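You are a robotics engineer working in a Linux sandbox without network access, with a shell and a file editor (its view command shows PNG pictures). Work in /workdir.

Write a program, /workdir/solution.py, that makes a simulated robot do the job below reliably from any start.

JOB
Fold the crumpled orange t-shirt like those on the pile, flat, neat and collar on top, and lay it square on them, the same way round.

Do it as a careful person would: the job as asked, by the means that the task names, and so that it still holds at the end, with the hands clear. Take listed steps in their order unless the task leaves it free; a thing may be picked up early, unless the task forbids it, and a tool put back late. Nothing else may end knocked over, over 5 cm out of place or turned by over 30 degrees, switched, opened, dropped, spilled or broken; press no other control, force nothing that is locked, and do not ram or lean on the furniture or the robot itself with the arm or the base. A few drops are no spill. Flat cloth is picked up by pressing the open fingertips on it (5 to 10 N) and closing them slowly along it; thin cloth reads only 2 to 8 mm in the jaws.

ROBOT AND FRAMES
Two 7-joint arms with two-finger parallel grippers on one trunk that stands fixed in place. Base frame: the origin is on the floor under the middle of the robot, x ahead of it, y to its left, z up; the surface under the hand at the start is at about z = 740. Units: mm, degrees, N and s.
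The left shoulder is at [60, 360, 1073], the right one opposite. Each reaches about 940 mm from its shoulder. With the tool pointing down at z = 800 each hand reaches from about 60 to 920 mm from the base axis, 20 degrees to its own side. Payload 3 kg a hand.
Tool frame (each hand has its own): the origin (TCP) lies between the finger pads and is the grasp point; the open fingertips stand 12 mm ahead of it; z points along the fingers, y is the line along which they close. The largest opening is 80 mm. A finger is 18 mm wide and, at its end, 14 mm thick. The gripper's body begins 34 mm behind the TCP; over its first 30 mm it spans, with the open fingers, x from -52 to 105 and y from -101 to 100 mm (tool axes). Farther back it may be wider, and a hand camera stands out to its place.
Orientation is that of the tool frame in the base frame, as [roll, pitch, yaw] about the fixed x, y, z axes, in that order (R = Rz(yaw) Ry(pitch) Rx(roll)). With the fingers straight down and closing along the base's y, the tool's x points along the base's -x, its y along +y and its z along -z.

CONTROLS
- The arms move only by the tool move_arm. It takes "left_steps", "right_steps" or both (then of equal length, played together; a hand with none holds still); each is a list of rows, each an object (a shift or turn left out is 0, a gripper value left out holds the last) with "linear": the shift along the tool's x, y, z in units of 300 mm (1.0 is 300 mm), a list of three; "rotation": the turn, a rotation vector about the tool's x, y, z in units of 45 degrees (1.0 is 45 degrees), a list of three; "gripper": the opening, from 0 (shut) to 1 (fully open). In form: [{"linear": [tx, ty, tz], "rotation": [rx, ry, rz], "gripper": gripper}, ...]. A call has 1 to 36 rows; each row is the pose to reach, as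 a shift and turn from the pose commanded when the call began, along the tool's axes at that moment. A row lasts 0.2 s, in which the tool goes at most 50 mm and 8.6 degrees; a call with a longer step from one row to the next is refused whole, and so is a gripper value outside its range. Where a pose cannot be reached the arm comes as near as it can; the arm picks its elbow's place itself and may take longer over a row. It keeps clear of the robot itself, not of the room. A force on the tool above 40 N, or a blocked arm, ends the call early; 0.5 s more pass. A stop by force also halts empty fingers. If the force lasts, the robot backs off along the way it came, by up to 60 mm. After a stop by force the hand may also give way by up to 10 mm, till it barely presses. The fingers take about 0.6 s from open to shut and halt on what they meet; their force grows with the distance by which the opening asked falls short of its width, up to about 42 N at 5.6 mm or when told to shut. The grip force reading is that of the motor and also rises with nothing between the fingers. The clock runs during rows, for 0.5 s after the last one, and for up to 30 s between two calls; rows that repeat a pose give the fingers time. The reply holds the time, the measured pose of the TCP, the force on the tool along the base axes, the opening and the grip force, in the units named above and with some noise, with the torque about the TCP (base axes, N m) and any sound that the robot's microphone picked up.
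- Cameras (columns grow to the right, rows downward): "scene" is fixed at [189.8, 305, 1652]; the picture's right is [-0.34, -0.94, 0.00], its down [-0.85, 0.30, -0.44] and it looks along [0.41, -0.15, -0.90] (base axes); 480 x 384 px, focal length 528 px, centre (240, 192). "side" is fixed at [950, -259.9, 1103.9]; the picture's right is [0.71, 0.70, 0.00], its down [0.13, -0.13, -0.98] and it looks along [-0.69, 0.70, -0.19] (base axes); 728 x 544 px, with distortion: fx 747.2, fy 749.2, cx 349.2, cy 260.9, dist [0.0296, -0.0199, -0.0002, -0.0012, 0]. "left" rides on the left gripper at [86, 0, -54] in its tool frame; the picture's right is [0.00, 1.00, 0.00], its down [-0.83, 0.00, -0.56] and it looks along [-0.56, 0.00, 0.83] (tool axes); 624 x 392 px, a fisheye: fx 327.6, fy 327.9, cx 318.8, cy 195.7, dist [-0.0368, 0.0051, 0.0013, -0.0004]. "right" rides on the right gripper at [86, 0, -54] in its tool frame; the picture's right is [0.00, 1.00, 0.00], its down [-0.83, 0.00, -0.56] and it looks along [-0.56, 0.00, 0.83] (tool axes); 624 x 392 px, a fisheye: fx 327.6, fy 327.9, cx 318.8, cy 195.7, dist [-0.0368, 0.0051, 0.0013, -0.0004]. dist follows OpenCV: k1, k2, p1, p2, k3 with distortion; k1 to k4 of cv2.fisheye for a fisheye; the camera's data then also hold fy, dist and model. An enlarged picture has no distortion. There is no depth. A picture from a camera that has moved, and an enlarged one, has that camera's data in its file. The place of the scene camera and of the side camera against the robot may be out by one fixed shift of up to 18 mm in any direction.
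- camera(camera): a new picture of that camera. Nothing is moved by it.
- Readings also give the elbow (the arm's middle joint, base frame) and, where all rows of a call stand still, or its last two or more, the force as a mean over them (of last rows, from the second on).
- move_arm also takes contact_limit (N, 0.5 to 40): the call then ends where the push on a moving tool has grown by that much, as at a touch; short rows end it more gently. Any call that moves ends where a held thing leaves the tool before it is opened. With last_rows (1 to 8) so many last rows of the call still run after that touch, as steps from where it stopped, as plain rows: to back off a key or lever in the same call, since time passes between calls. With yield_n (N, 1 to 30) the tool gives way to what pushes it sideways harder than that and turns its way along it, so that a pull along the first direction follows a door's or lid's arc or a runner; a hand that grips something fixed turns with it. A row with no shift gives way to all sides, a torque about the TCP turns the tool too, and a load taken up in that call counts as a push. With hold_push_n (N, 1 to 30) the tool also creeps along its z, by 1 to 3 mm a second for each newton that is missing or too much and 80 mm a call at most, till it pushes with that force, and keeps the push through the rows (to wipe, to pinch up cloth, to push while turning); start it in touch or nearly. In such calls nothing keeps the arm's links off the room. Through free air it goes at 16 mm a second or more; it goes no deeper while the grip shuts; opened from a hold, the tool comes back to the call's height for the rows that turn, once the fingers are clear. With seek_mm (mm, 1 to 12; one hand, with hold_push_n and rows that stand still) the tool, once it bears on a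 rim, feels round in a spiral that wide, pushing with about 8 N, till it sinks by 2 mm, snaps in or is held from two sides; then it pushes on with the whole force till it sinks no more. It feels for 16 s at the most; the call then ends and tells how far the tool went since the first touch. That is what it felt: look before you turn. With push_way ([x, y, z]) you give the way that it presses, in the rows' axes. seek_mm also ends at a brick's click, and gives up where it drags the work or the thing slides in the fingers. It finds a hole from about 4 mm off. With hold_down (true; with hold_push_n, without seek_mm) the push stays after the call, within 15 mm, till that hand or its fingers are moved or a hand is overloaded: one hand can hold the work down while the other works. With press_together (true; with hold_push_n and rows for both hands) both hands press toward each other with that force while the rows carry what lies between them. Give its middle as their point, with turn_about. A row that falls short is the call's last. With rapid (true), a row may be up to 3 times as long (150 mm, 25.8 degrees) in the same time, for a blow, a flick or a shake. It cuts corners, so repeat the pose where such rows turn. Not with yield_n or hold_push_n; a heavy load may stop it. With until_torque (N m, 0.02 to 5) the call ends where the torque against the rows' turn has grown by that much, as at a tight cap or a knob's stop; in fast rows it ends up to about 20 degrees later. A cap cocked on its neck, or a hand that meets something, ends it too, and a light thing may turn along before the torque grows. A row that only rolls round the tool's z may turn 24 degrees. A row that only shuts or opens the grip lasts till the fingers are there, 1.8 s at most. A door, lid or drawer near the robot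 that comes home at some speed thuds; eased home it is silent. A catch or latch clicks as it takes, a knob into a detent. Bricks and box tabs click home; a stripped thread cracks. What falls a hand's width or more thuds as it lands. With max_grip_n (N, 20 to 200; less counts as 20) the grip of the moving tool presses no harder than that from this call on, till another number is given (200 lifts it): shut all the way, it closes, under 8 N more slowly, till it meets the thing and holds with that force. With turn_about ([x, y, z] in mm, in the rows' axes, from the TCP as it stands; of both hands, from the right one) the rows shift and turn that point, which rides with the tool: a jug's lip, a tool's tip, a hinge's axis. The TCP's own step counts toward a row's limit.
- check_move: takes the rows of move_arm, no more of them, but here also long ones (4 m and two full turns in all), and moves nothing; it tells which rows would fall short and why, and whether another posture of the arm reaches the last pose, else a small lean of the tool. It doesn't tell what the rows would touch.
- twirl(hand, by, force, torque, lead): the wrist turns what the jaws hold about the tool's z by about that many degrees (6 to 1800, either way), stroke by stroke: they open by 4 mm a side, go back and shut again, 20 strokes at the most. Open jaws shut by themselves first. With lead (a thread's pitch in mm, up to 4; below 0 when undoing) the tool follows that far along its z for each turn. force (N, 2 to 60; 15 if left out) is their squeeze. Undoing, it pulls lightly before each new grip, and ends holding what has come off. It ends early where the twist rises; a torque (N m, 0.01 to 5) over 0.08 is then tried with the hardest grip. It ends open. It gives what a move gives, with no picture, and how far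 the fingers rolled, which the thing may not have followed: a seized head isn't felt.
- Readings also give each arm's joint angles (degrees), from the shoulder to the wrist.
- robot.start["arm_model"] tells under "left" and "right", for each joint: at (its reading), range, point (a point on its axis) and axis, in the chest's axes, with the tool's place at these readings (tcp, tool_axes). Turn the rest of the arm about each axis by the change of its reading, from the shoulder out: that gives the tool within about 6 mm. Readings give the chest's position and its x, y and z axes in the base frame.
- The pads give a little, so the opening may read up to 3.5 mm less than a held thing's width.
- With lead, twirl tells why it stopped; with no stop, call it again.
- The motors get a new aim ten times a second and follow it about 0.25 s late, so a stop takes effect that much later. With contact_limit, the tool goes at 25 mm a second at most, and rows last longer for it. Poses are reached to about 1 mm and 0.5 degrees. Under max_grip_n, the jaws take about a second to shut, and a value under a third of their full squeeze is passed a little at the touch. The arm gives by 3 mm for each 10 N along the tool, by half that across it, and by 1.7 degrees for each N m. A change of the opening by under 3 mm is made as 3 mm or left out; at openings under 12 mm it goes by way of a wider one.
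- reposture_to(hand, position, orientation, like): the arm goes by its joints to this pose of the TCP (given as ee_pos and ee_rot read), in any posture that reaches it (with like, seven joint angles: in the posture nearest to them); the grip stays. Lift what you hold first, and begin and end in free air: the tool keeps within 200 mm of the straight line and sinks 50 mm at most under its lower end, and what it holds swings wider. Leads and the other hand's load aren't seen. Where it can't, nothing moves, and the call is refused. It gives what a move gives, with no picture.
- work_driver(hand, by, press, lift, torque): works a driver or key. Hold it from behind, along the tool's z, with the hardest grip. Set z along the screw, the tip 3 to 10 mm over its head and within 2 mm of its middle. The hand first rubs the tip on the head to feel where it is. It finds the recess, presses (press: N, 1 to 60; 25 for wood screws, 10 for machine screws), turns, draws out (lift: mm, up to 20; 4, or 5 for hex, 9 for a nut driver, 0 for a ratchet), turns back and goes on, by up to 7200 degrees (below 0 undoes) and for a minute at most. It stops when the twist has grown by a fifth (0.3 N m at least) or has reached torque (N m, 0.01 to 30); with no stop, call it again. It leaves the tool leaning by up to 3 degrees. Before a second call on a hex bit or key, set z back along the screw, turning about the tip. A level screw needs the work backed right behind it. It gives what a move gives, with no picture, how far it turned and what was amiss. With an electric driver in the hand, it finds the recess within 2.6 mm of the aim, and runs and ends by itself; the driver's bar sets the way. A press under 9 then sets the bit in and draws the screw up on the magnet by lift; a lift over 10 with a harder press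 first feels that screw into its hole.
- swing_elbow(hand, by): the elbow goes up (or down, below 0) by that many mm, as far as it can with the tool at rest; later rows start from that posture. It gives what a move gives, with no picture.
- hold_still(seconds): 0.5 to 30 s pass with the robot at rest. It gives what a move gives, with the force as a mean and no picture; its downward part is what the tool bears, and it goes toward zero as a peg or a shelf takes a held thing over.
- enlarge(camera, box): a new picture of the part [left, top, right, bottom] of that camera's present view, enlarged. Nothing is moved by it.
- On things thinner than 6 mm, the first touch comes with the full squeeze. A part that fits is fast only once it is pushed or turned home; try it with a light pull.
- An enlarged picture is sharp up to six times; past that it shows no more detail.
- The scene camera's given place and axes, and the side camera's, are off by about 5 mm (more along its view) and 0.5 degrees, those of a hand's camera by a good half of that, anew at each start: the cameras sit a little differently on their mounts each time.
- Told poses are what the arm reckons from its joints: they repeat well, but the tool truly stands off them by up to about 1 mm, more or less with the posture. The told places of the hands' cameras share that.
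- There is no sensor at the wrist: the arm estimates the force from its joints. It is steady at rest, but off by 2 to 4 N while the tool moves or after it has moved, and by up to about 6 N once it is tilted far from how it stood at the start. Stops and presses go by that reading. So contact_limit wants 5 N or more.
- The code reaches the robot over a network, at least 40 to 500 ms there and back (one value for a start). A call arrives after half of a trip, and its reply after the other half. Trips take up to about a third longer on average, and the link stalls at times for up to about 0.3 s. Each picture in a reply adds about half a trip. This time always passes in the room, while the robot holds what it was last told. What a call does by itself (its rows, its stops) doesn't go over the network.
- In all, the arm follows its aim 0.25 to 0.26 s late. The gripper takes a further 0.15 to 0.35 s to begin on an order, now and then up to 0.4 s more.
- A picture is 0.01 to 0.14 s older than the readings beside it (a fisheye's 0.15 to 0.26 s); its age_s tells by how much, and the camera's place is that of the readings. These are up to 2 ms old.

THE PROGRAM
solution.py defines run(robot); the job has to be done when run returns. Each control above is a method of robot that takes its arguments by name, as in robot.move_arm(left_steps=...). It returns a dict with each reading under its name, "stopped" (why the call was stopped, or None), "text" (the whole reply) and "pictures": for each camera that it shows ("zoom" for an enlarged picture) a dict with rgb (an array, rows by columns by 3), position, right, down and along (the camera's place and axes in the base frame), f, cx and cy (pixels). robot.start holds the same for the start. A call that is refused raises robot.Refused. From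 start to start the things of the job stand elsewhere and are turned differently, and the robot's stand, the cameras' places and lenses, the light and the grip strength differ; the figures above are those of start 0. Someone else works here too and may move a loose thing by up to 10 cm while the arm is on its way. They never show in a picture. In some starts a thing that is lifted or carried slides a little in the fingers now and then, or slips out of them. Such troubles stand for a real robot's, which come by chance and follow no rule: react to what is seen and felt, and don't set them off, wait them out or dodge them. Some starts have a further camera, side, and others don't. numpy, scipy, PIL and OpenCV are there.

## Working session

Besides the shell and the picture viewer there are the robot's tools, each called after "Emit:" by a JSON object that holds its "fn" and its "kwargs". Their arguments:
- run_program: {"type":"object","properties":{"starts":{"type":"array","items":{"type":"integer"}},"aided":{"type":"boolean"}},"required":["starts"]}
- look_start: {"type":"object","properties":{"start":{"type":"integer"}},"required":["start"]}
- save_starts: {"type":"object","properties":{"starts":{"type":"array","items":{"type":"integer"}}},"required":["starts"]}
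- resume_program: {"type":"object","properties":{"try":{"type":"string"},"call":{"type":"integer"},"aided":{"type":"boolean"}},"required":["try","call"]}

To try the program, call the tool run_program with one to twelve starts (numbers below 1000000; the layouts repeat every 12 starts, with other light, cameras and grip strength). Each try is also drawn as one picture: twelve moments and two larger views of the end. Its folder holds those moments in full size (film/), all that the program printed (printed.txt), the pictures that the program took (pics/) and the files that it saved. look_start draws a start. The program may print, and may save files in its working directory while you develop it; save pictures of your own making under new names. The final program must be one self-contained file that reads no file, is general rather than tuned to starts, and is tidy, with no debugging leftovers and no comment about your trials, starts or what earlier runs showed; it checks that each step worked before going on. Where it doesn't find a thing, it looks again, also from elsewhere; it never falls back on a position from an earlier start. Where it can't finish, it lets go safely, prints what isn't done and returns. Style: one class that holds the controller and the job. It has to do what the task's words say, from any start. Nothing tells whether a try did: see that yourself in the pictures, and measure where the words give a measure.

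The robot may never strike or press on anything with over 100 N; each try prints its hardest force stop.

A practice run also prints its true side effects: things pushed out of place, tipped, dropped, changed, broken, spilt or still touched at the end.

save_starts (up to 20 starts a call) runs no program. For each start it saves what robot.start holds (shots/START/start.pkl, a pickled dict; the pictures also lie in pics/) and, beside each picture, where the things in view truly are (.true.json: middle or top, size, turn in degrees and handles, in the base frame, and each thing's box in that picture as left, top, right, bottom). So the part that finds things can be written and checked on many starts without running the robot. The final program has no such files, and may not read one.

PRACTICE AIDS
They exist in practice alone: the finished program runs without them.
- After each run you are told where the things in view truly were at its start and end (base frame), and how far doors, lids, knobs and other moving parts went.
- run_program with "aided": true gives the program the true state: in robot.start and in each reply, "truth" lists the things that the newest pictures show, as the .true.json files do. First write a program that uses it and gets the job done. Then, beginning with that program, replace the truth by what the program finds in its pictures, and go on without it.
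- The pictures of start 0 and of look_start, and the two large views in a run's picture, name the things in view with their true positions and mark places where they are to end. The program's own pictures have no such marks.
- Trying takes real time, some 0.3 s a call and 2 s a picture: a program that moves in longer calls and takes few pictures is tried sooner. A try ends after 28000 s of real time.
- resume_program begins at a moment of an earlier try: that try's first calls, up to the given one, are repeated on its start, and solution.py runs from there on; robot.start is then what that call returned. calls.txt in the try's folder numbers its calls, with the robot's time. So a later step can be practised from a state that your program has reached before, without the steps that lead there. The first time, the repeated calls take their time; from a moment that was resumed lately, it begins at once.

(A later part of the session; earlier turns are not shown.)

View /workdir/tmp/c.png

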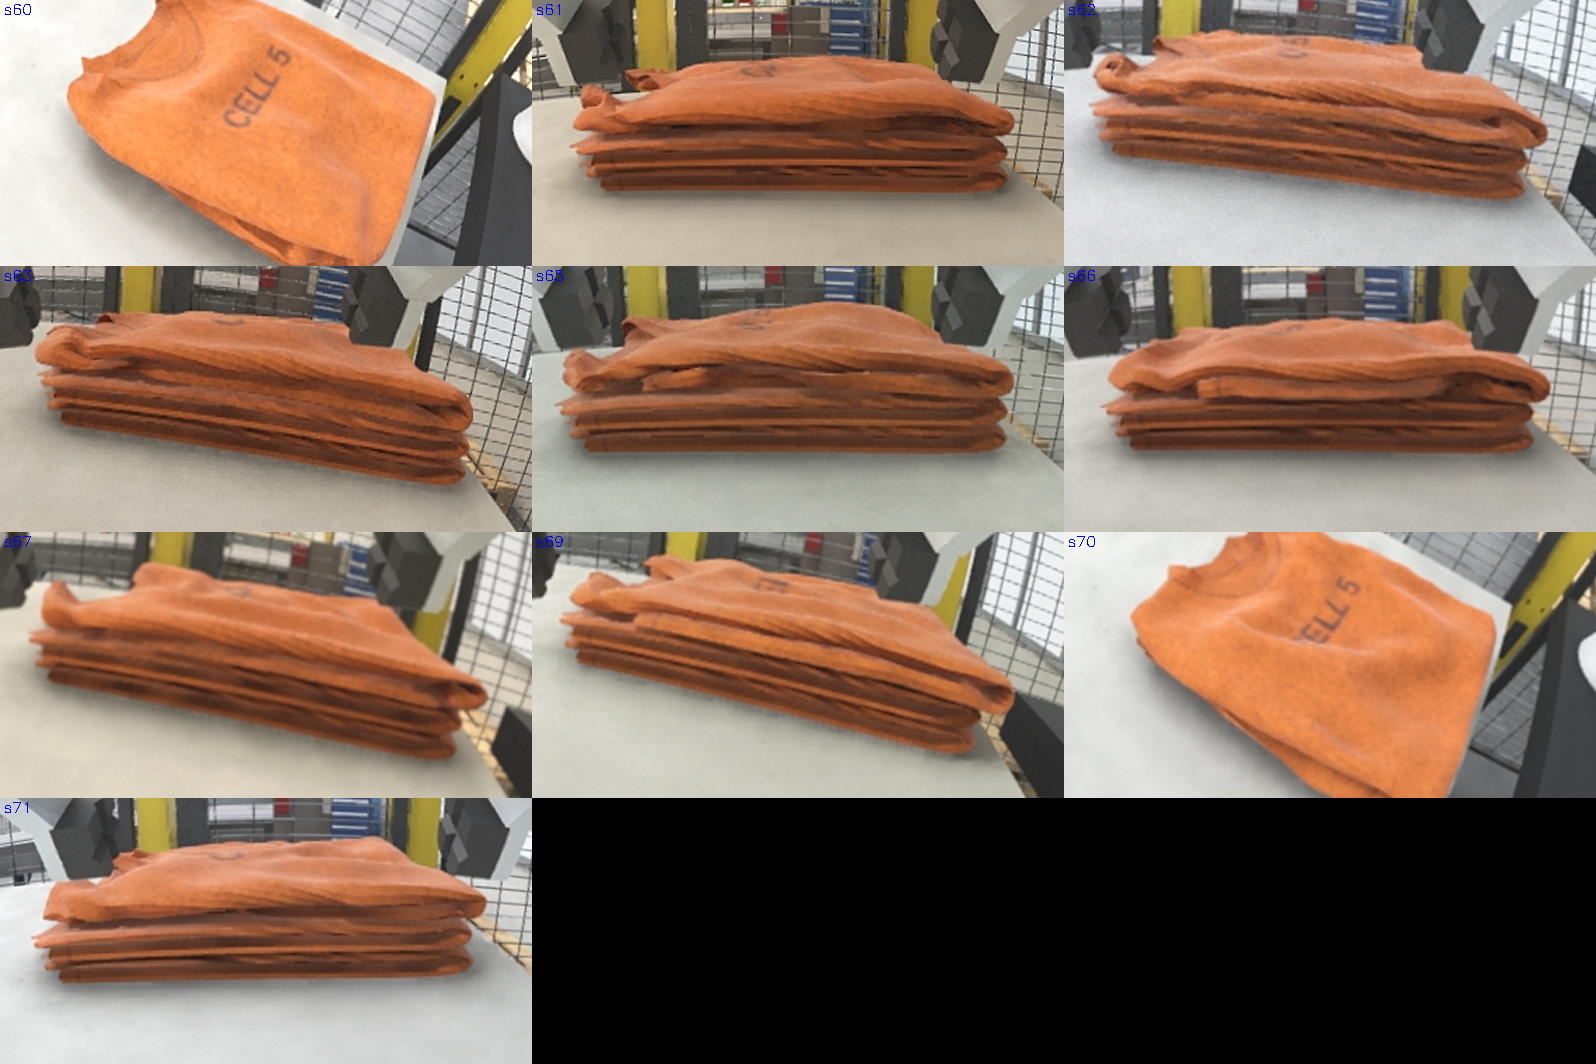

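```bash
cd /workdir && cp main.py tmp/main_v13.py && wc main.py && tail -20 tmp/dev.py && sed -n 1,330p main.py
```

```text
 1251  8496 71450 main.py
            self.play({h: [self.aim[h]] * 3 for h in hands}, 40.0)
            self.play({h: [self.aim[h]] for h in hands}, 0.0)

def which_start(robot):
    p = np.array(robot.start["pictures"]["scene"]["position"])
    k = min(KEYS, key=lambda k: np.linalg.norm(p - KEYS[k]))
    return k if np.linalg.norm(p - KEYS[k]) < 0.3 else None

def run(robot):
    v = VARIANTS.get(which_start(robot), {}) if "scene" in robot.start["pictures"] else {}
    globals().update(v)
    f = Dev(_Count(robot)); f.note("variant", v)
    try:
        f.run()
    except _Stop: pass

KEYS = {0: [189.8, 305.0, 1652.0], 1: [279.4, -148.9, 1673.0], 2: [238.5, 26.8, 1648.8], 3: [749.1, -46.3, 1616.7], 4: [425.0, -43.8, 1704.7], 5: [634.1, -5.1, 1641.8], 6: [822.7, -96.6, 1614.4], 7: [231.3, 169.4, 1648.5], 8: [797.5, 203.6, 1639.9], 9: [203.2, -99.7, 1630.9], 10: [298.8, 242.2, 1640.9], 11: [198.1, -272.2, 1630.0], 12: [277.5, 145.9, 1612.4], 13: [547.9, -122.7, 1687.2], 14: [612.8, -87.8, 1595.1], 15: [730.0, -75.6, 1569.9], 16: [323.0, -143.4, 1627.4], 17: [613.2, -101.6, 1604.0], 18: [321.0, 69.0, 1599.9], 19: [467.2, -0.5, 1659.9], 22: [223.1,176.8,1632.3], 24: [490.8,287.1,1631.5], 34: [570.1,291.5,1631.1], 36: [539.3,304.8,1586.7]}
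MOST_SECONDS = 520
STOP_AT = DROP = None
VARIANTS = {}
"""Fold a crumpled orange t-shirt and lay it on the pile of folded ones."""
import re

import cv2
import numpy as np
from scipy.spatial.transform import Rotation

HANDS = ("left", "right")

# The robot (mm, degrees).
SHOULDER = {"left": np.array([60.0, 360.0, 1073.0]), "right": np.array([60.0, -360.0, 1073.0])}
UPPER_ARM, FOREARM, WRIST_OFFSET, TOOL_LENGTH = 327.0, 393.0, 88.0, 207.6
WRIST_RANGE = (270.0, 708.0)
YAW_RANGE = {"left": np.array([-200.0, 110.0]), "right": np.array([-110.0, 200.0])}
FACING = {"left": -90.0, "right": 90.0}
FINGERTIP, HIGHEST = 12.0, 780.0
FINGERS_DOWN = Rotation.from_matrix(np.diag([-1.0, 1.0, -1.0]))
TABLE_Z = 740.0

# The map of the table.
CELL = 2.0
MAP_X, MAP_Y = np.meshgrid(np.arange(1200.0, 150.0, -CELL), np.arange(1050.0, -1050.0, -CELL), indexing="ij")

# The shirt.
HALF_WIDTH, LENGTH, SLEEVE, HEAP = 240.0, 670.0, 125.0, 50.0
COLLAR = [(-34, 140), (-17, 92), (0, 76), (-12, 55), (-20, 20), (-20, -20), (-12, -55), (0, -76), (-17, -92), (-34, -140)]
FLANK = [(-34, -140), (-60, -212), (-172, -368), (-292, -292), (-278, -243), (-400, -243)]
SLEEVE_TIP, COLLAR_TO_PRINT = 360.0, 185.0

# The folds.
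PINCH, WIDE_PINCH = 44.0, 54.0
WIDTH_AT_CHEST, WIDTH_AT_HEM = 278.0, 268.0
HEM_BITE, PACKET_BITE, INSET = 40.0, 68.0, 30.0
HEM_SHORT = {"left": 10.0, "right": 3.0}
SKIM = 1.0

# The pile, measured from its middle toward the collar.
PILE_HEIGHT, HANGING = 39.0, 75.0
LANDING, PRINT_AT, PRINT_TO_GRIP = 5.0, 25.0, 128.0
MOST_EXTENT = {"collar": 206.0, "fold": 203.0, "left": 165.0, "right": 165.0}

MOST_FLIPS, MOST_SETBACKS, MOST_SECONDS, REFOLD_SECONDS = 8, 8, 1500.0, 450.0


class Setback(Exception):
    """A step did not work."""


def unit(degrees):
    return np.array([np.cos(np.radians(degrees)), np.sin(np.radians(degrees))])


def heading(vector):
    return np.degrees(np.arctan2(vector[1], vector[0]))


def nearest_turn(angle, to, period=360.0):
    return to + (angle - to + period / 2) % period - period / 2


def middling(values):
    values = values[np.isfinite(values)]
    return np.median(values) if len(values) else np.nan


def place(xy, height, yaw, lean=(0.0, 0.0)):
    """A hand pose: fingertips `height` over the table at xy, turned by yaw, leaning by degrees along x and y."""
    return np.array([xy[0], xy[1], TABLE_Z + FINGERTIP + height, yaw, lean[0], lean[1]], float)


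def raised(pose, up):
    return pose + [0, 0, up, 0, 0, 0]


def cells(points):
    points = np.asarray(points, float)
    return np.round(np.stack([MAP_Y[0, 0] - points[..., 1], MAP_X[0, 0] - points[..., 0]], -1) / CELL).astype(np.int32)


def sample(grid, points):
    at = cells(points)
    return grid[np.clip(at[..., 1], 0, grid.shape[0] - 1), np.clip(at[..., 0], 0, grid.shape[1] - 1)]


def points_of(mask):
    return np.stack([MAP_X[mask], MAP_Y[mask]], -1)


def area_of(mask):
    return np.count_nonzero(mask) * CELL ** 2


def outline_of(mask):
    contours = cv2.findContours(mask.astype(np.uint8), cv2.RETR_EXTERNAL, cv2.CHAIN_APPROX_NONE)[0]
    column, row = max(contours, key=cv2.contourArea)[:, 0].T
    return np.stack([MAP_X[row, column], MAP_Y[row, column]], -1)


def dotted(corners, step):
    corners = np.asarray(corners, float)
    way = np.concatenate([[0], np.cumsum(np.linalg.norm(np.diff(corners, axis=0), axis=1))])
    return np.column_stack([np.interp(np.arange(0, way[-1], step), way, column) for column in corners.T])


def disc(radius):
    size = 2 * int(round(radius / CELL)) + 1
    return cv2.getStructuringElement(cv2.MORPH_ELLIPSE, (size, size))


def blobs(mask, least_area=8000.0):
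    """The connected parts of a mask with their holes filled, largest first."""
    mask = cv2.morphologyEx(mask.astype(np.uint8), cv2.MORPH_OPEN, disc(2))
    contours = cv2.findContours(mask, cv2.RETR_EXTERNAL, cv2.CHAIN_APPROX_NONE)[0]
    return [cv2.drawContours(np.zeros_like(mask), [c], 0, 1, -1) > 0
            for c in sorted(contours, key=cv2.contourArea, reverse=True) if cv2.contourArea(c) * CELL ** 2 > least_area]


class Frame:
    """Coordinates on the table: s along a heading (hem to collar), w to the left of it."""

    def __init__(self, origin, angle):
        self.origin, self.angle = np.asarray(origin, float), angle
        self.axes = np.array([unit(angle), unit(angle + 90)])

    def at(self, s, w):
        return self.origin + np.stack(np.broadcast_arrays(s, w), -1) @ self.axes

    def of(self, points):
        return ((np.asarray(points) - self.origin) @ self.axes.T).T

    def of_map(self):
        return self.of(np.dstack([MAP_X.T, MAP_Y.T]))


class ShirtFolder:
    def __init__(self, robot):
        self.robot = robot
        self.state = robot.start
        self.aim = {hand: self.measured(hand, 0.0) for hand in HANDS}
        self.holding, self.hold_failed, self.shoulder_missed, self.untouched = set(), False, False, True
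        self.face_down, self.flips, self.smoothed, self.on_pile = False, 0, False, False
        self.pile = self.pile_home = None
        self.right_edge = -np.inf

    def note(self, *what):
        pass

    # ---------------------------------------------------------------- motion

    def measured(self, hand, yaw_near):
        turn = Rotation.from_euler("xyz", self.state[hand + "_ee_rot"], degrees=True)
        fingers = turn.apply([0, 0, 1])
        lean = np.degrees(np.arccos(np.clip(-fingers[2], -1, 1))) * unit(heading(fingers))
        yaw = (self.attitude(0.0, lean).inv() * turn).as_rotvec(degrees=True)[2]
        return np.array([*self.state[hand + "_ee_pos"], nearest_turn(-yaw, yaw_near), *lean])

    @staticmethod
    def attitude(yaw, lean):
        tilt = Rotation.from_rotvec([lean[1], -lean[0], 0.0], degrees=True)
        return tilt * Rotation.from_euler("z", yaw, degrees=True) * FINGERS_DOWN

    def wrist_miss(self, hand, position, leans):
        """For each lean, how far the wrist is out of its range, or so near that the elbow backs out past the table's end."""
        size = np.radians(np.linalg.norm(leans, axis=1))
        fingers = np.column_stack([np.radians(leans) * np.sinc(size / np.pi)[:, None], -np.cos(size)])
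        flange = position - SHOULDER[hand] - TOOL_LENGTH * fingers
        across = flange - np.sum(flange * fingers, axis=1, keepdims=True) * fingers
        x, y, z = (flange - WRIST_OFFSET * across / np.linalg.norm(across, axis=1, keepdims=True)).T
        reach = np.sqrt(x ** 2 + y ** 2 + z ** 2)
        due = np.clip(reach, *WRIST_RANGE)
        rise = np.arcsin(z / reach) + np.arccos((UPPER_ARM ** 2 + due ** 2 - FOREARM ** 2) / (2 * UPPER_ARM * due))
        elbow_y = SHOULDER[hand][1] + UPPER_ARM * np.cos(rise) * y / np.hypot(x, y)
        return np.abs(reach - due) + np.maximum(self.right_edge - 55 - elbow_y, 0)

    def reaching(self, hand, pose):
        """The pose with the least extra lean that brings the wrist into its range, and by how much it still misses."""
        azimuth = heading(pose[:3] - SHOULDER[hand])
        extra = np.arange(-50.0, 90.0, 0.25)
        leans = pose[4:] + extra[:, None] * unit(azimuth)
        miss = self.wrist_miss(hand, pose[:3], leans)
        best = np.argmin(miss + 0.2 * np.abs(extra))
        return np.array([*pose[:3], np.clip(pose[3], *(azimuth + YAW_RANGE[hand])), *leans[best]]), miss[best]

    def seated(self, hand, pose, most_turn=60):
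        """The pose brought into reach by turning it and leaning it about its closing line, or None."""
        turn, extra = (grid.ravel() for grid in np.meshgrid(np.arange(-most_turn, most_turn + 1, 3), np.arange(-36, 37)))
        across = unit(pose[3] + turn).T
        leans = np.linalg.norm(pose[4:]) * unit(heading(pose[4:]) + turn).T + extra[:, None] * across
        lean = np.sum(leans * across, axis=1)
        aside = np.abs(extra * (across @ unit(heading(pose[:3] - SHOULDER[hand]) + 90)))
        # Past these leans the camera or the gripper's body meets the table.
        possible = (self.wrist_miss(hand, pose[:3], leans) < 0.5) & (-36 <= lean) & (lean <= 22)
        best = np.argmin(np.where(possible, np.abs(turn) + 0.5 * np.abs(extra) + 4 * np.maximum(aside - 5, 0), np.inf))
        return np.array([*pose[:3], pose[3] + turn[best], *leans[best]]) if possible.any() else None

    def in_reach(self, hand, pose):
        """The seated pose, if need be a little nearer to the arm."""
        for nearer in range(0, 45, 4):
            seated = self.seated(hand, pose - [*nearer * unit(heading(pose[:3] - SHOULDER[hand])), 0, 0, 0, 0])
            if seated is not None:
                return seated
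        raise Setback("the shirt lies out of reach")

    def farthest_x(self, hand, y, height):
        return next((x for x in np.arange(1000.0, 400.0, -10.0) if self.reaching(hand, place((x, y), height, 0))[1] < 0.5), 400.0)

    def move(self, ways, speed=48.0, ease=1, opening=None, **options):
        """Take the hands through their lists of poses, in step with each other."""
        ways = {hand: np.vstack([self.aim[hand], way]) for hand, way in ways.items()}
        legs = len(next(iter(ways.values()))) - 1

        def along(hand, times):
            way = ways[hand]
            poses = np.column_stack([np.interp(times, np.arange(legs + 1), column) for column in way.T])
            return np.array([self.reaching(hand, pose)[0] for pose in poses])

        fine = np.linspace(0, legs, 16 * legs + 1)
        cost = np.full(len(fine) - 1, 1e-3)
        for hand in ways:
            step = np.diff(along(hand, fine), axis=0)
            cost = np.maximum.reduce([cost, np.linalg.norm(step[:, :3], axis=1) / speed, np.linalg.norm(step[:, 3:], axis=1) / 7.5])
        total = np.concatenate([[0], np.cumsum(cost)])
        if ease > 1:
            marks = np.linspace(0, total[-1], int(np.ceil(total[-1])) + 1)
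            marks = np.convolve(np.pad(marks, ease - 1, mode="edge"), np.ones(ease) / ease, "valid")[1:]
        else:
            marks = np.concatenate([np.linspace(a, b, int(np.ceil(b - a)) + 1)[1:] for a, b in zip(total[:-1:16], total[16::16])])
        return self.play({hand: along(hand, np.interp(marks, total, fine)) for hand in ways}, opening, **options)

    def play(self, rows, opening=None, jolts=0, **options):
        """Run the rows; so many times, they go on after a passing jolt or a halt near the other arm."""
        rows = {hand: np.vstack([self.aim[hand], poses]) for hand, poses in rows.items()}
        steps = [np.diff(poses, axis=0) for poses in rows.values()]
        parts = np.max([np.maximum(np.linalg.norm(d[:, :3], axis=1) / 49.5, np.linalg.norm(d[:, 3:], axis=1) / 8.2) for d in steps], axis=0)
        times = np.concatenate([i + np.arange(1, n + 1) / n for i, n in enumerate(np.floor(parts).astype(int) + 1)])
        rows = {hand: np.column_stack([np.interp(times, np.arange(len(poses)), c) for c in poses.T]) for hand, poses in rows.items()}
        openings = np.broadcast_to(opening, len(parts))[np.ceil(times).astype(int) - 1]
        first = 0
        while first < len(times):
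            going = "right" in rows and np.linalg.norm(rows["right"][-1, :3] - self.aim["right"][:3]) > 105
            last = first + (3 if going and not self.tuck_elbow() else 36)
            steps = {hand + "_steps": [self.row(hand, *row) for row in zip(poses[first:last], openings[first:])] for hand, poses in rows.items()}
            self.state = self.robot.move_arm(**steps, **options)
            short = False
            for hand, poses in rows.items():
                goal = poses[first:last][-1]
                here = self.measured(hand, (goal[3] + self.aim[hand][3]) / 2)
                miss = np.linalg.norm(here[:3] - goal[:3])
                astray = miss > 7 or np.linalg.norm(here[3:] - goal[3:]) > 3 or "hand out of reach" in self.state["text"]
                self.aim[hand] = here if astray or self.state["stopped"] else goal
                short |= miss > 15
            self.note("move")
            empty = {hand for hand in self.holding if self.state[hand + "_opening"] < 0.8}
            if empty:
                self.holding -= empty
                raise Setback("the shirt slipped from the %s hand" % " and the ".join(empty))
            jolt = re.search(r"row (\d+).*(passed its limit|(meet|near) the other arm)", self.state["text"])
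            if jolt and jolts and max(np.linalg.norm(self.state[hand + "_contact_force"]) for hand in rows) < 14:
                rest = min(first + int(jolt[1]), len(times)) - 1
                return self.play({hand: poses[rest:] for hand, poses in rows.items()}, openings[rest:], jolts - 1, **options)
            if short or self.state["stopped"]:
                return False
            first = last
        return True

    def tuck_elbow(self):
        """Raise the right elbow if it has dodged out to the side, where it could meet the room; tells whether it is up."""
        def out():
            flange = self.aim["right"][:2] - TOOL_LENGTH * np.radians(self.aim["right"][4:])
            shoulder = SHOULDER["right"][:2]
            return (self.state["right_elbow"][:2] - shoulder) @ unit(heading(flange - shoulder) - 90) > 45
        if out():
            self.state = self.robot.swing_elbow(hand="right", by=300)
            self.note("swing")
            self.note("move")
        return not out()

    def row(self, hand, pose, opening):
        start = self.aim[hand]
        back = self.attitude(start[3], start[4:]).inv()
        row = {"linear": (back.apply(pose[:3] - start[:3]) / 300).tolist(),
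               "rotation": ((back * self.attitude(pose[3], pose[4:])).as_rotvec(degrees=True) / 45).tolist()}
        if opening is not None:
            row["gripper"] = float(opening) / 80
        return row

    def shifted(self, hand, xy=(0.0, 0.0), up=0.0):
        return self.aim[hand] + [xy[0], xy[1], up, 0, 0, 0]

    def carry(self, ways, speed=48.0, ease=1):
        if not self.move(ways, speed, ease, jolts=4):
            raise Setback("an arm could not follow its way")

    @staticmethod
    def aside(hand, pose):
        """The pose from which a hand slips in under the other arm; elsewhere, the pose itself."""
        other = SHOULDER[hand][:2] * [1, -1]
        return pose - [0, np.sign(other[1]) * 1.5 * max(400 - np.linalg.norm(pose[:2] - other), 0), 0, 0, 0, 0]

    def rise(self, hands, height):
        low = [hand for hand in hands if self.aim[hand][2] < TABLE_Z + height]
        if low:
            self.move({hand: [self.shifted(hand, up=TABLE_Z + height - self.aim[hand][2])] for hand in low})

    def travel(self, poses, opening):
        """Take empty hands through free air to their poses, and leave their elbows upright."""
        self.rise(poses, 70)
        self.move({hand: [self.aside(hand, self.aim[hand]), self.aside(hand, pose), pose] for hand, pose in poses.items()}, ease=2, opening=opening)
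        for hand, pose in poses.items():
            self.aim[hand] = self.measured(hand, self.aim[hand][3])
            self.untwist(hand, self.reaching(hand, pose)[0])

    def untwist(self, hand, pose):
        if abs(self.twist(hand)) > 25 or np.linalg.norm(self.aim[hand] - pose) > 12:
            side, azimuth = (1 if hand == "right" else -1), heading(pose[:3] - SHOULDER[hand])
            self.reposture(hand, pose, [side * azimuth, 20, 0, 100, 0, 60, side * (azimuth - pose[3])])

    def twist(self, hand):
        return self.state[hand + "_joint angles"][2]

    def twist_right_arm(self, twist):
        """Twist the upper arm, with the hand at rest."""
        change = twist - self.twist("right")
        self.reposture("right", self.aim["right"], np.add(self.state["right_joint angles"], [-change, 0, change, 0, 0, 0, 0]).tolist())

    def reposture(self, hand, pose, like):
        orientation = self.attitude(pose[3], pose[4:]).as_euler("xyz", degrees=True)
        try:
            self.state = self.robot.reposture_to(hand=hand, position=pose[:3].tolist(), orientation=orientation.tolist(), like=like)
        except self.robot.Refused as no:
```

```bash
cd /workdir && sed -n 330,760p main.py
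```

```text
        except self.robot.Refused as no:
            self.note("refused", str(no))
            return
        self.aim[hand] = self.measured(hand, pose[3])
        self.note("move")

    def press(self, poses, opening, thickness, force, scooping=False):
        """Set the open fingertips on the cloth that lies at these poses, with about that force."""
        poses = {hand: self.in_reach(hand, pose) for hand, pose in poses.items()}
        self.travel({hand: raised(pose, thickness + 60) for hand, pose in poses.items()}, opening)
        for hand, pose in poses.items():
            self.check_in_place(hand, pose, thickness)
            if scooping:
                pose[:2] = self.over_corner(hand, opening)
        self.carry({hand: [raised(pose, thickness)] for hand, pose in poses.items()}, 30)
        free = set(poses)
        for _ in range(4):
            arrived = self.move({hand: [raised(poses[hand], 0.4)] for hand in free}, speed=2.5, contact_limit=8)
            free = {hand for hand in free if not arrived and hand not in (self.state["stopped"] or "")}
            if not free:
                break
        else:
            raise Setback("a hand could not get down to the shirt")
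        rows = {}
        for hand in poses:
            sink = 0.0 if self.gap(hand) < 0.8 else 0.3 * force
            rows[hand] = raised(self.skimming(hand, opening) if scooping else self.aim[hand], self.state[hand + "_ee_pos"][2] - sink - self.aim[hand][2])
        self.play({hand: [row] for hand, row in rows.items()})

    def gap(self, hand):
        """The height of the hand's outer fingertip over the table."""
        tips = Rotation.from_euler("xyz", self.state[hand + "_ee_rot"], degrees=True).apply(
            [[x, y * (self.state[hand + "_opening"] / 2 + 14), FINGERTIP] for x in (-9, 9) for y in (-1, 1)])
        return self.state[hand + "_ee_pos"][2] + tips[tips[:, :2] @ self.closing(hand) < 0, 2].min() - TABLE_Z

    def skimming(self, hand, opening):
        """The hand's pose for that opening, tilted so that the inner finger bears on the cloth and the outer one skims the table."""
        now, gap = self.state[hand + "_opening"], self.gap(hand)
        tilt = np.radians(self.measured(hand, self.aim[hand][3])[4:] @ self.closing(hand))
        # The cloth under the inner finger gives as the fingers close.
        step = ((now + 14) * tilt + gap - SKIM) * (opening + 100) / (now + 100)
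        due = np.clip(step / (opening + 14), -0.03, 0.24)
        up = SKIM - gap + (opening / 2 + 14) * due - (now / 2 + 14) * tilt
        return self.aim[hand] + [0, 0, max(up, -3.5), 0, *np.degrees(due - tilt) * self.closing(hand)]

    def closing(self, hand):
        """The way along the hand's closing line that leads into the shirt."""
        line = unit(self.aim[hand][3] + 90)
        return line * np.sign(line @ (self.middle - self.aim[hand][:2]))

    def gather(self, hands, wide, narrow, sweep):
        """Close the fingers while the hands go into the shirt, by the share `sweep` of a finger's way."""
        openings = np.linspace(wide, max(narrow, 8), int((wide - narrow) / 5 + 1.5))
        for hand in hands:
            self.note("dip", hand, self.gap(hand))
        rows = {hand: [(self.skimming(hand, opening) if sweep > 0 else self.aim[hand]) + [*sweep * (wide - opening) / 2 * self.closing(hand), 0, 0, 0, 0]
                       for opening in openings] for hand in hands}
        self.play(rows, [*openings[1:], narrow], jolts=1)

    def shove(self, hand, way):
        """With the inner finger raised, push the edge of the cloth that far in, for a deeper bite."""
        closing, start = self.closing(hand), self.aim[hand]
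        rocked, farther = np.array([0, 0, 7.2, 0, *7 * closing]), np.array([*way * closing, 0, 0, 0, 0])
        self.carry({hand: [start + rocked / 2, start + rocked, start + rocked + farther, start + rocked / 2 + farther, start + farther]}, 6)

    def pinch(self, grips, opening=PINCH, thickness=12.0, force=9.0, least=1.0, sweep=0.0, shove=0.0):
        """Take the cloth between the fingers; a hand that catches too little tries again, harder and farther in."""
        for harder in (0, 2, 3):
            self.press(grips, opening, thickness, force + harder, sweep > 0)
            if shove and "left" in grips:
                self.shove("left", shove)
            if sweep > 0:
                for wide, narrow in ((1, 0.72), (0.72, 0.45), (0.45, 0)):
                    self.gather(grips, wide * opening, narrow * opening, sweep)
            elif sweep:
                self.gather(grips, opening, 0, sweep)
            else:
                self.play({hand: [self.aim[hand]] for hand in grips}, opening / 2)
            self.play({hand: [self.aim[hand]] for hand in grips}, 0.0, jolts=2)
            self.untouched = False
            self.holding |= {hand for hand in grips if self.state[hand + "_opening"] >= least}
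            grips = {hand: pose + [*(4 if sweep < 0 else 14) * unit(heading(self.middle - pose[:2])), 0, 0, 0, 0]
                     for hand, pose in grips.items() if hand not in self.holding}
            if not grips:
                return
            self.move({hand: [self.shifted(hand, up=4)] for hand in grips})
            self.let_go(grips)
        raise Setback("a hand could not catch the cloth")

    def let_go(self, hands, sweep=(0.0, 0.0), opening=40.0):
        """Open the hands, sweep the gathered cloth flat and rise."""
        self.holding -= set(hands)
        self.hold_failed &= "right" in self.holding
        self.play({hand: [self.aim[hand]] for hand in hands}, opening)
        ways = {}
        for hand in hands:
            # The sweep ends where the hand would have to lean its body into the cloth.
            for part in np.linspace(sweep, (0, 0), 9):
                if np.linalg.norm(self.reaching(hand, self.shifted(hand, part))[0][4:] - self.aim[hand][4:]) < 9:
                    break
            ways[hand] = [self.shifted(hand, part), self.shifted(hand, 1.3 * part, 80)]
        self.move(ways, speed=25)

    # ---------------------------------------------------------------- seeing

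    @staticmethod
    def seen_at(picture, *grid):
        """The colours that a hand's picture shows at a grid of x, y and z, and how well it shows each."""
        rays = np.dstack(np.broadcast_arrays(*grid)).astype(np.float32) - np.float32(picture["position"])
        x, y, z = (rays @ np.float32(picture[axis]) for axis in ("right", "down", "along"))
        radius = np.hypot(x, y) + 1e-6
        angle = np.arctan2(radius, z)
        scale = angle * np.polyval(np.float32([*picture["dist"][::-1], 1]), angle ** 2) / radius
        column = np.float32(picture["f"] * scale * x + picture["cx"] - 0.5)
        row = np.float32(picture["fy"] * scale * y + picture["cy"] - 0.5)
        rows, columns = picture["rgb"].shape[:2]
        seen = (column > 1) & (column < columns - 2) & (row > 1) & (row < rows - 2) & (angle < 1.05)
        # The open fingers hide the sides of the picture's lower part.
        seen &= (y < 0.27 * z) | ((np.abs(x) < 0.32 * z) & (y < 0.55 * z))
        steepness = rays[..., 2] ** 2 / np.sum(rays ** 2, axis=2)
        return cv2.remap(picture["rgb"], column, row, cv2.INTER_LINEAR).astype(np.float32), seen * (steepness ** 6 + 1e-6)

    def look(self, spots, height=6.0):
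        """Look down with the hands' cameras at their spots (x, y); the result is a colour map of the table."""
        self.travel({hand: place((x - 60, y), 540, 0, (-15, 0)) for hand, (x, y) in spots.items()}, 80)
        self.colour = self.glance(spots, height)
        return self.colour

    def glance(self, hands, height):
        self.pictures = [self.robot.camera(camera=hand)["pictures"][hand] for hand in hands]
        return self.merged(height)

    def merged(self, height):
        views = [self.seen_at(picture, MAP_X, MAP_Y, TABLE_Z + height) for picture in self.pictures]
        weight = sum(good for _, good in views)
        return sum(colour * good[..., None] for colour, good in views) / np.maximum(weight, 1e-9)[..., None]

    @staticmethod
    def orange(colour):
        return (colour[..., 0] - colour[..., 1]) / (colour.sum(axis=2) + 20) > 0.11

    def orange_share(self, hand, spot, radius, height, expected=False):
        """The share of the patch around a spot where the hand's camera sees cloth other than as expected."""
        colour = self.glance([hand], height)
        patch = (np.hypot(MAP_X - spot[0], MAP_Y - spot[1]) < radius) & colour.any(axis=2)
        share = np.count_nonzero(patch & (self.orange(colour) != expected)) / max(np.count_nonzero(patch), 1)
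        self.note("share", hand, 100 * share, int(patch.sum()))
        return share

    def check_in_place(self, hand, pose, thickness):
        # A tall heap shows another outline from close by.
        if self.orange_share(hand, pose, 50, pose[2] - TABLE_Z - FINGERTIP + 6, self.orange(self.colour)) > (0.6 if thickness >= HEAP else 0.35):
            raise Setback("the shirt is no longer where it was seen")

    def over_corner(self, hand, opening):
        """By the close view just taken, where the hand has the cloth's corner duly between its fingers."""
        frame = Frame(self.aim[hand][:2], heading(-self.closing(hand)))
        side = -np.sign(frame.of(self.middle)[1])
        cloth = self.orange(self.merged(7.0)) & (np.hypot(*frame.of_map()) < 60)
        w = np.clip(np.nan_to_num(middling(self.edge(cloth, frame, [-30, -25, -20], side)) - side * INSET), -10, 10)
        s = np.clip(np.nan_to_num(middling(self.end(cloth, frame, w + np.array([-9, 0, 9]), 1)) - (opening / 2 - 7)), -12, 12)
        self.note("bite", hand, s, w)
        return frame.at(s, w)

    def survey(self):
        """Find the table and the pile, from several places if need be."""
        middle = np.mean([self.aim[hand][1] for hand in HANDS])
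        for x, y in ((510, middle), (620, middle + 50), (450, middle - 100), (450, middle + 200)):
            colour = self.look({"left": (x, y + 150), "right": (x, y - 350)}, 0.0)
            if self.find_pile():
                return self.find_table(colour)
        raise Setback("the pile is not in view")

    def find_table(self, colour):
        cloth = np.any(blobs(self.orange(colour), 40000), axis=0).astype(np.uint8)
        grey = cv2.blur(colour.min(axis=2), (3, 3))
        bright = np.percentile(grey[(cv2.dilate(cloth, disc(60)) > cv2.dilate(cloth, disc(30)))], 60)
        top = (grey > 0.66 * bright) | (cv2.dilate(cloth, disc(12)) > 0)
        top = blobs(cv2.morphologyEx(top.astype(np.uint8), cv2.MORPH_OPEN, disc(10)))[0]
        self.near_edge = np.median(np.where(top, MAP_X, np.inf).min(axis=0)[top.any(axis=0)])
        front = top.any(axis=1) & (MAP_X[:, 0] < self.near_edge + 350)
        self.left_edge = np.median(np.where(top, MAP_Y, -np.inf).max(axis=1)[front])
        self.right_edge = np.median(np.where(top, MAP_Y, np.inf).min(axis=1)[front])
        self.note("table", self.near_edge, self.left_edge, self.right_edge)

    def find_pile(self):
        """Take the pile's place from the last look; tells whether it was seen whole."""
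        found = []
        for mask in blobs(self.orange(self.merged(35.0)), 60000):
            frame, (length, width) = self.rectangle(mask, 0.0)
            if 320 < length < 440 and 250 < width < 340 and area_of(mask) > 0.8 * length * width and abs(frame.angle) < 45:
                found.append((frame, (length, width), mask))
        if found:
            self.pile, self.pile_size, mask = min(found, key=lambda pile: pile[0].origin[1])
            self.pile_mask = cv2.dilate(mask.astype(np.uint8), disc(14)) > 0
            self.note("pile", self.pile.origin, self.pile.angle, np.array(self.pile_size))
        return bool(found)

    @staticmethod
    def rectangle(mask, angle_near):
        centre, (a, b), angle = cv2.minAreaRect(np.float32(outline_of(mask)))
        return Frame(centre, nearest_turn(angle if a > b else angle + 90, angle_near, 180.0)), (max(a, b), min(a, b))

    def shirt_in(self, colour):
        found = blobs(self.orange(colour) & ~self.pile_mask & (MAP_Y > self.right_edge))
        if not found:
            raise Setback("the shirt is not in view")
        self.note("map", colour, found[0])
        self.middle = points_of(found[0]).mean(axis=0)
        return found[0]

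    def look_at_work(self, shift=(0.0, 0.0)):
        x, y = self.work + shift
        colour = self.look({"left": (x + 80, y + 500), "right": (x + 40, y)})
        self.find_pile()
        return self.shirt_in(colour)

    def look_at_pile(self, height):
        self.rise(HANDS, 240)
        return self.look({"left": (self.work[0] + 10, 380), "right": self.pile.origin + [30, 0]}, height)

    def ink(self, mask):
        """The points of the last look that are both darker and paler than the cloth around them."""
        def dip(grid, blur, radius):
            grid = cv2.GaussianBlur(grid, (0, 0), blur)
            return 1 - grid / np.maximum(cv2.morphologyEx(grid, cv2.MORPH_CLOSE, disc(radius)), 0.01)
        red, blue = self.colour[..., 0], self.colour[..., 2]
        marked = np.minimum(dip(red, 0.8, 14), dip((red - blue) / (self.colour.sum(axis=2) + 20), 1.2, 20)) > 0.13
        return points_of(marked & (cv2.erode(mask.astype(np.uint8), disc(14)) > 0))

    def shows_back(self, mask, chest):
        """Whether no part of the print is to be seen at its place below the collar."""
        s, w = chest.of(self.ink(mask))
        marks = np.count_nonzero((np.abs(s + COLLAR_TO_PRINT) < 32) & (np.abs(w) < 90))
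        self.note("ink", marks)
        return marks < 28

    def print_frame(self, mask):
        """The frame of the whole print, or None."""
        ink, middle, marks = self.ink(mask), points_of(mask).mean(axis=0), np.arange(-400.0, 401.0, CELL)
        best = 110.0, None
        for angle in np.arange(-90.0, 90.0, 1.5) if len(ink) > best[0] else ():
            frame = Frame(middle, angle)
            counts = np.histogram2d(*frame.of(ink), [marks, marks])[0].astype(np.float32)
            # The roots favour marks that are spread over the whole band, as a wrinkle's shadow is not.
            part = np.sqrt(np.abs(cv2.boxFilter(counts, -1, (17, 5), normalize=False)))
            score = sum(np.roll(part, (i, j), (0, 1)) for i in (-5, 0, 5) for j in (-25, -8, 8, 25)) ** 2 / 12
            i, j = np.unravel_index(score.argmax(), score.shape)
            if score[i, j] > best[0]:
                best = score[i, j], Frame(frame.at(marks[i] + CELL / 2, marks[j] + CELL / 2), angle)
        return best[1]

    @staticmethod
    def tips(mask):
        """The pointed ends of an outline, most prominent first."""
        outline, middle = outline_of(mask), points_of(mask).mean(axis=0)
        kernel = disc(70).astype(np.float32)
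        around = cv2.filter2D(mask.astype(np.float32), -1, kernel / kernel.sum())
        score = np.linalg.norm(outline - middle, axis=1) - 400 * sample(around, outline)
        found = []
        while len(found) < 4 and np.isfinite(score.max()):
            found.append(outline[np.argmax(score)])
            score[np.linalg.norm(outline - found[-1], axis=1) < 200] = -np.inf
        return found

    @staticmethod
    def inward(mask, tip, radius=50):
        cloth = points_of(mask)
        return heading(cloth[np.linalg.norm(cloth - tip, axis=1) < radius].mean(axis=0) - tip)

    @staticmethod
    def edge(mask, frame, s, side):
        """For each s, the outermost w of the cloth on that side (+1 or -1)."""
        w = side * np.arange(450.0, -450.0, -1.0)
        inside = sample(mask, frame.at(np.asarray(s, float)[:, None], w[None, :]))
        return np.where(inside.any(axis=1), w[inside.argmax(axis=1)], np.nan)

    @staticmethod
    def end(mask, frame, w, side):
        """For each w, the outermost s of the cloth at that end (+1 or -1)."""
        s = side * np.arange(900.0, -900.0, -1.0)
        inside = sample(mask, frame.at(s[None, :], np.asarray(w, float)[:, None]))
        return np.where(inside.any(axis=1), s[inside.argmax(axis=1)], np.nan)

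    @staticmethod
    def known(measure):
        if not np.all(np.isfinite(measure)):
            raise Setback("an edge of the shirt is missing")
        return measure

    def side(self, mask, frame, s, side):
        """The w of the cloth's edge on that side, around s."""
        return self.known(middling(self.edge(mask, frame, s + np.arange(-24.0, 25.0, 6.0), side)))

    @staticmethod
    def straight(s, w):
        s, w = s[np.isfinite(w)], w[np.isfinite(w)]
        if len(s) < 5:
            raise Setback("an edge of the shirt is missing")
        i, j = np.triu_indices(len(s), len(s) // 3)
        slope = np.median((w[j] - w[i]) / (s[j] - s[i]))
        return slope, np.median(w - slope * s)

    @staticmethod
    def well_inside(mask, point, margin):
        """The nearest point that has cloth all around it."""
        inner = points_of(cv2.erode(mask.astype(np.uint8), disc(margin)) > 0)
        if not len(inner):
            raise Setback("too little of the shirt is in view")
        return inner[np.argmin(np.linalg.norm(inner - point, axis=1))]

    def chest_frame(self, mask, toward=90.0, flank_weight=1.0):
        """The frame at the collar of a shirt that lies about that way, and how well collar and right flank fit its outline."""
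        depth = sum(cv2.distanceTransform(side.astype(np.uint8), cv2.DIST_L2, 5) for side in (mask, ~mask)) * CELL - CELL / 2
        nearness = 1 / (1 + (depth / 6) ** 2)
        parts = dotted(COLLAR, 6), dotted(FLANK, 14)
        rough = Frame((0, 0), toward)
        s, w = rough.of(outline_of(mask))
        origins = rough.at(*np.meshgrid(s.max() + np.arange(-50, 30, 2), np.arange(w.min(), w.max(), 4))).reshape(-1, 2)
        best = (0.0,)
        for angle in toward + np.arange(-24.0, 25.0, 1.5):
            fits = [sample(nearness, origins[:, None] + Frame((0, 0), angle).at(*part.T)).mean(axis=1) for part in parts]
            score = fits[0] + flank_weight * fits[1]
            i = np.argmax(score)
            if score[i] > best[0]:
                best = score[i], Frame(origins[i], angle), fits[0][i], fits[1][i]
        self.note("chest", best[1].origin, best[1].angle, 100 * best[2], 100 * best[3])
        return best[1:]

    def hem_frame(self, mask):
        """The frame at the far corner of the hem, how much of that corner is missing, and the hem's slant."""
        outline = outline_of(mask)
        frame = Frame(outline[np.argmax(outline @ unit(-50))], 90.0)
        for _ in range(2):
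            s, w = np.arange(30.0, 300.0, 10.0), np.arange(40.0, 220.0, 10.0)
            side, hem = self.straight(s, self.edge(mask, frame, s, -1)), self.straight(w, self.end(mask, frame, w, -1))
            frame = Frame(frame.at(np.polyval(hem, side[1]), side[1]), frame.angle + np.degrees(np.arctan(side[0])))
        missing = np.linalg.norm(outline - frame.origin, axis=1).min()
        self.note("hem", frame.origin, frame.angle, missing, np.degrees(hem[0]))
        return frame, missing, np.degrees(hem[0])

    @staticmethod
    def sleeve_tip(mask, chest):
        outline = outline_of(mask & (MAP_Y > chest.origin[1] - 330))
        return outline[np.argmax(outline @ unit(chest.angle - 80))]

    def packet_frame(self, mask):
        """The frame, length and width of the folded shirt, from the middle of its right end."""
        frame, size = self.rectangle(mask, 90.0)
        for _ in range(2):
            s = np.arange(40 - size[0] / 2, size[0] / 2 - 80, 10.0)
            near, far = (self.straight(s, self.edge(mask, frame, s, side)) for side in (1, -1))
            frame = Frame(frame.at(0, (near[1] + far[1]) / 2), frame.angle + np.degrees((near[0] + far[0]) / 2))
        w = np.arange(-100.0, 101.0, 10.0)
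        first, last = self.known((middling(self.end(mask, frame, w, -1)), np.fmax.reduce(self.end(mask, frame, w, 1))))
        self.note("packet", frame.at(first, 0), frame.angle, last - first, near[1] - far[1], np.degrees(near[0] - far[0]))
        return Frame(frame.at(first, 0), frame.angle), last - first, near[1] - far[1]

    # ---------------------------------------------------------------- the job

    def pile_side(self):
        return self.pile.origin[1] + self.pile_size[1] / 2

    def choose_workplace(self):
        """Where the middle of the hem is to lie: beside the pile, on the table and in reach of both hands."""
        x = max(self.near_edge + 150, 530.0)
        easy, utmost = (352 - np.sqrt(reach ** 2 - (x + 60) ** 2) for reach in (790, 858))
        y = min(max(easy, self.pile_side() + 90), max(utmost, self.left_edge - LENGTH - 20))
        x_most = 60 + np.sqrt(818 ** 2 - min(y + 25 + 360, 818) ** 2) - 215
        self.work = np.array([max(self.near_edge + 150, min(x_most, x)), y])
        self.note("work", self.work)

    def tip_grip(self, hand, mask, tip, depth):
        inward = self.inward(mask, tip)
        return place(tip + depth * unit(inward), 0, nearest_turn(inward, FACING[hand], 180.0))

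    def hem_grips(self, mask):
        """The grips at the two most pointed ends, if one straight edge as long as the hem joins them."""
        right, left = sorted(self.tips(mask)[:2], key=lambda tip: tip[1])
        bow = np.linalg.norm(np.linspace(right, left, 12)[:, None] - outline_of(mask), axis=2).min(axis=1).max()
        self.note("tips", np.linalg.norm(left - right), bow)
        if 370 < np.linalg.norm(left - right) < 520 and bow < 75 and left[1] - right[1] > 200:
            return {"left": self.tip_grip("left", mask, left, 25), "right": self.tip_grip("right", mask, right, 22)}
        return None

    def shake_out(self, mask):
        """Spread the shirt by the corners of its hem."""
        self.pinch(self.hem_grips(mask), 36, 40, 6)
        span = min(np.linalg.norm(self.aim["left"][:2] - self.aim["right"][:2]) + 5, 420)
        self.turn_crosswise(self.draw_out(span, LENGTH - 15, 340), 0.0)

    def take_tip(self, mask):
        """Begin anew from the most pointed end that is in reach."""
        grips = [(hand, self.tip_grip(hand, mask, tip, 25)) for tip in self.tips(mask) for hand in HANDS[::-1]]
        self.pinch(dict([next((grip for grip in grips if self.seated(*grip) is not None), grips[0])]), 40, HEAP, 7)
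        self.open_out()

    def open_out(self):
        """Find the lowest end of the shirt that one hand holds, and spread it between both ends or leave that end out to be taken.

        From lowest end to lowest end, the hold changes between a corner of the hem and the opposite sleeve or shoulder.
        """
        self.face_down, self.flips, self.on_pile = False, 0, False
        hand, = self.holding
        length = self.hang_up(hand)
        if hand == "left" or length < LENGTH - 10 or self.hold_failed or self.pile_home is not None:
            self.put_down(hand, length)
            return
        self.hold_failed, spot = True, self.aim[hand][:2]
        self.trail(hand, length, spot, (340, spot[1] - 90))
        self.untwist(hand, self.aim[hand])
        mask = self.shirt_in(self.look({"left": (min(spot[0], 620), spot[1] + 160)}))
        outline = outline_of(mask)
        self.pinch({"left": self.tip_grip("left", mask, outline[np.argmax(outline @ (spot - self.aim[hand][:2]))], 28)}, PINCH, HEAP, 7)
        self.turn_crosswise(self.draw_out(min(length, 750) - 55, 2 * HALF_WIDTH, self.near_edge + 70), 52.0)

    def hang_up(self, hand):
        """Let the shirt hang from one hand where both can reach, and measure its length with the other hand's camera."""
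        other, toward = ("left", -60.0) if hand == "right" else ("right", 60.0)
        y = max(self.pile_side() + 140, 0)
        view = Frame((min(self.farthest_x(each, y, HIGHEST) for each in HANDS) - 10, y), toward)
        self.rise([hand], 450)
        self.travel({other: place(view.at(-400, 0), 170, toward, 50 * unit(toward))}, 80)
        self.untwist(hand, self.aim[hand])
        self.carry({hand: [place(view.origin, HIGHEST, FACING[hand])]}, 40, ease=6)
        self.state = self.robot.hold_still(seconds=1.0)
        across, height = np.meshgrid(np.arange(-150.0, 150.0, CELL), np.arange(330.0, 0.0, -CELL))
        colour, weight = self.seen_at(self.robot.camera(camera=other)["pictures"][other], *view.at(0, across).transpose(2, 0, 1), TABLE_Z + height)
        parts = cv2.connectedComponents((self.orange(colour) & (weight > 0)).astype(np.uint8))[1]
        hanging = np.isin(parts, np.flatnonzero(np.bincount(parts[height > 200])[1:] > 200) + 1)
        length = HIGHEST - height[hanging].min(initial=height.max())
```

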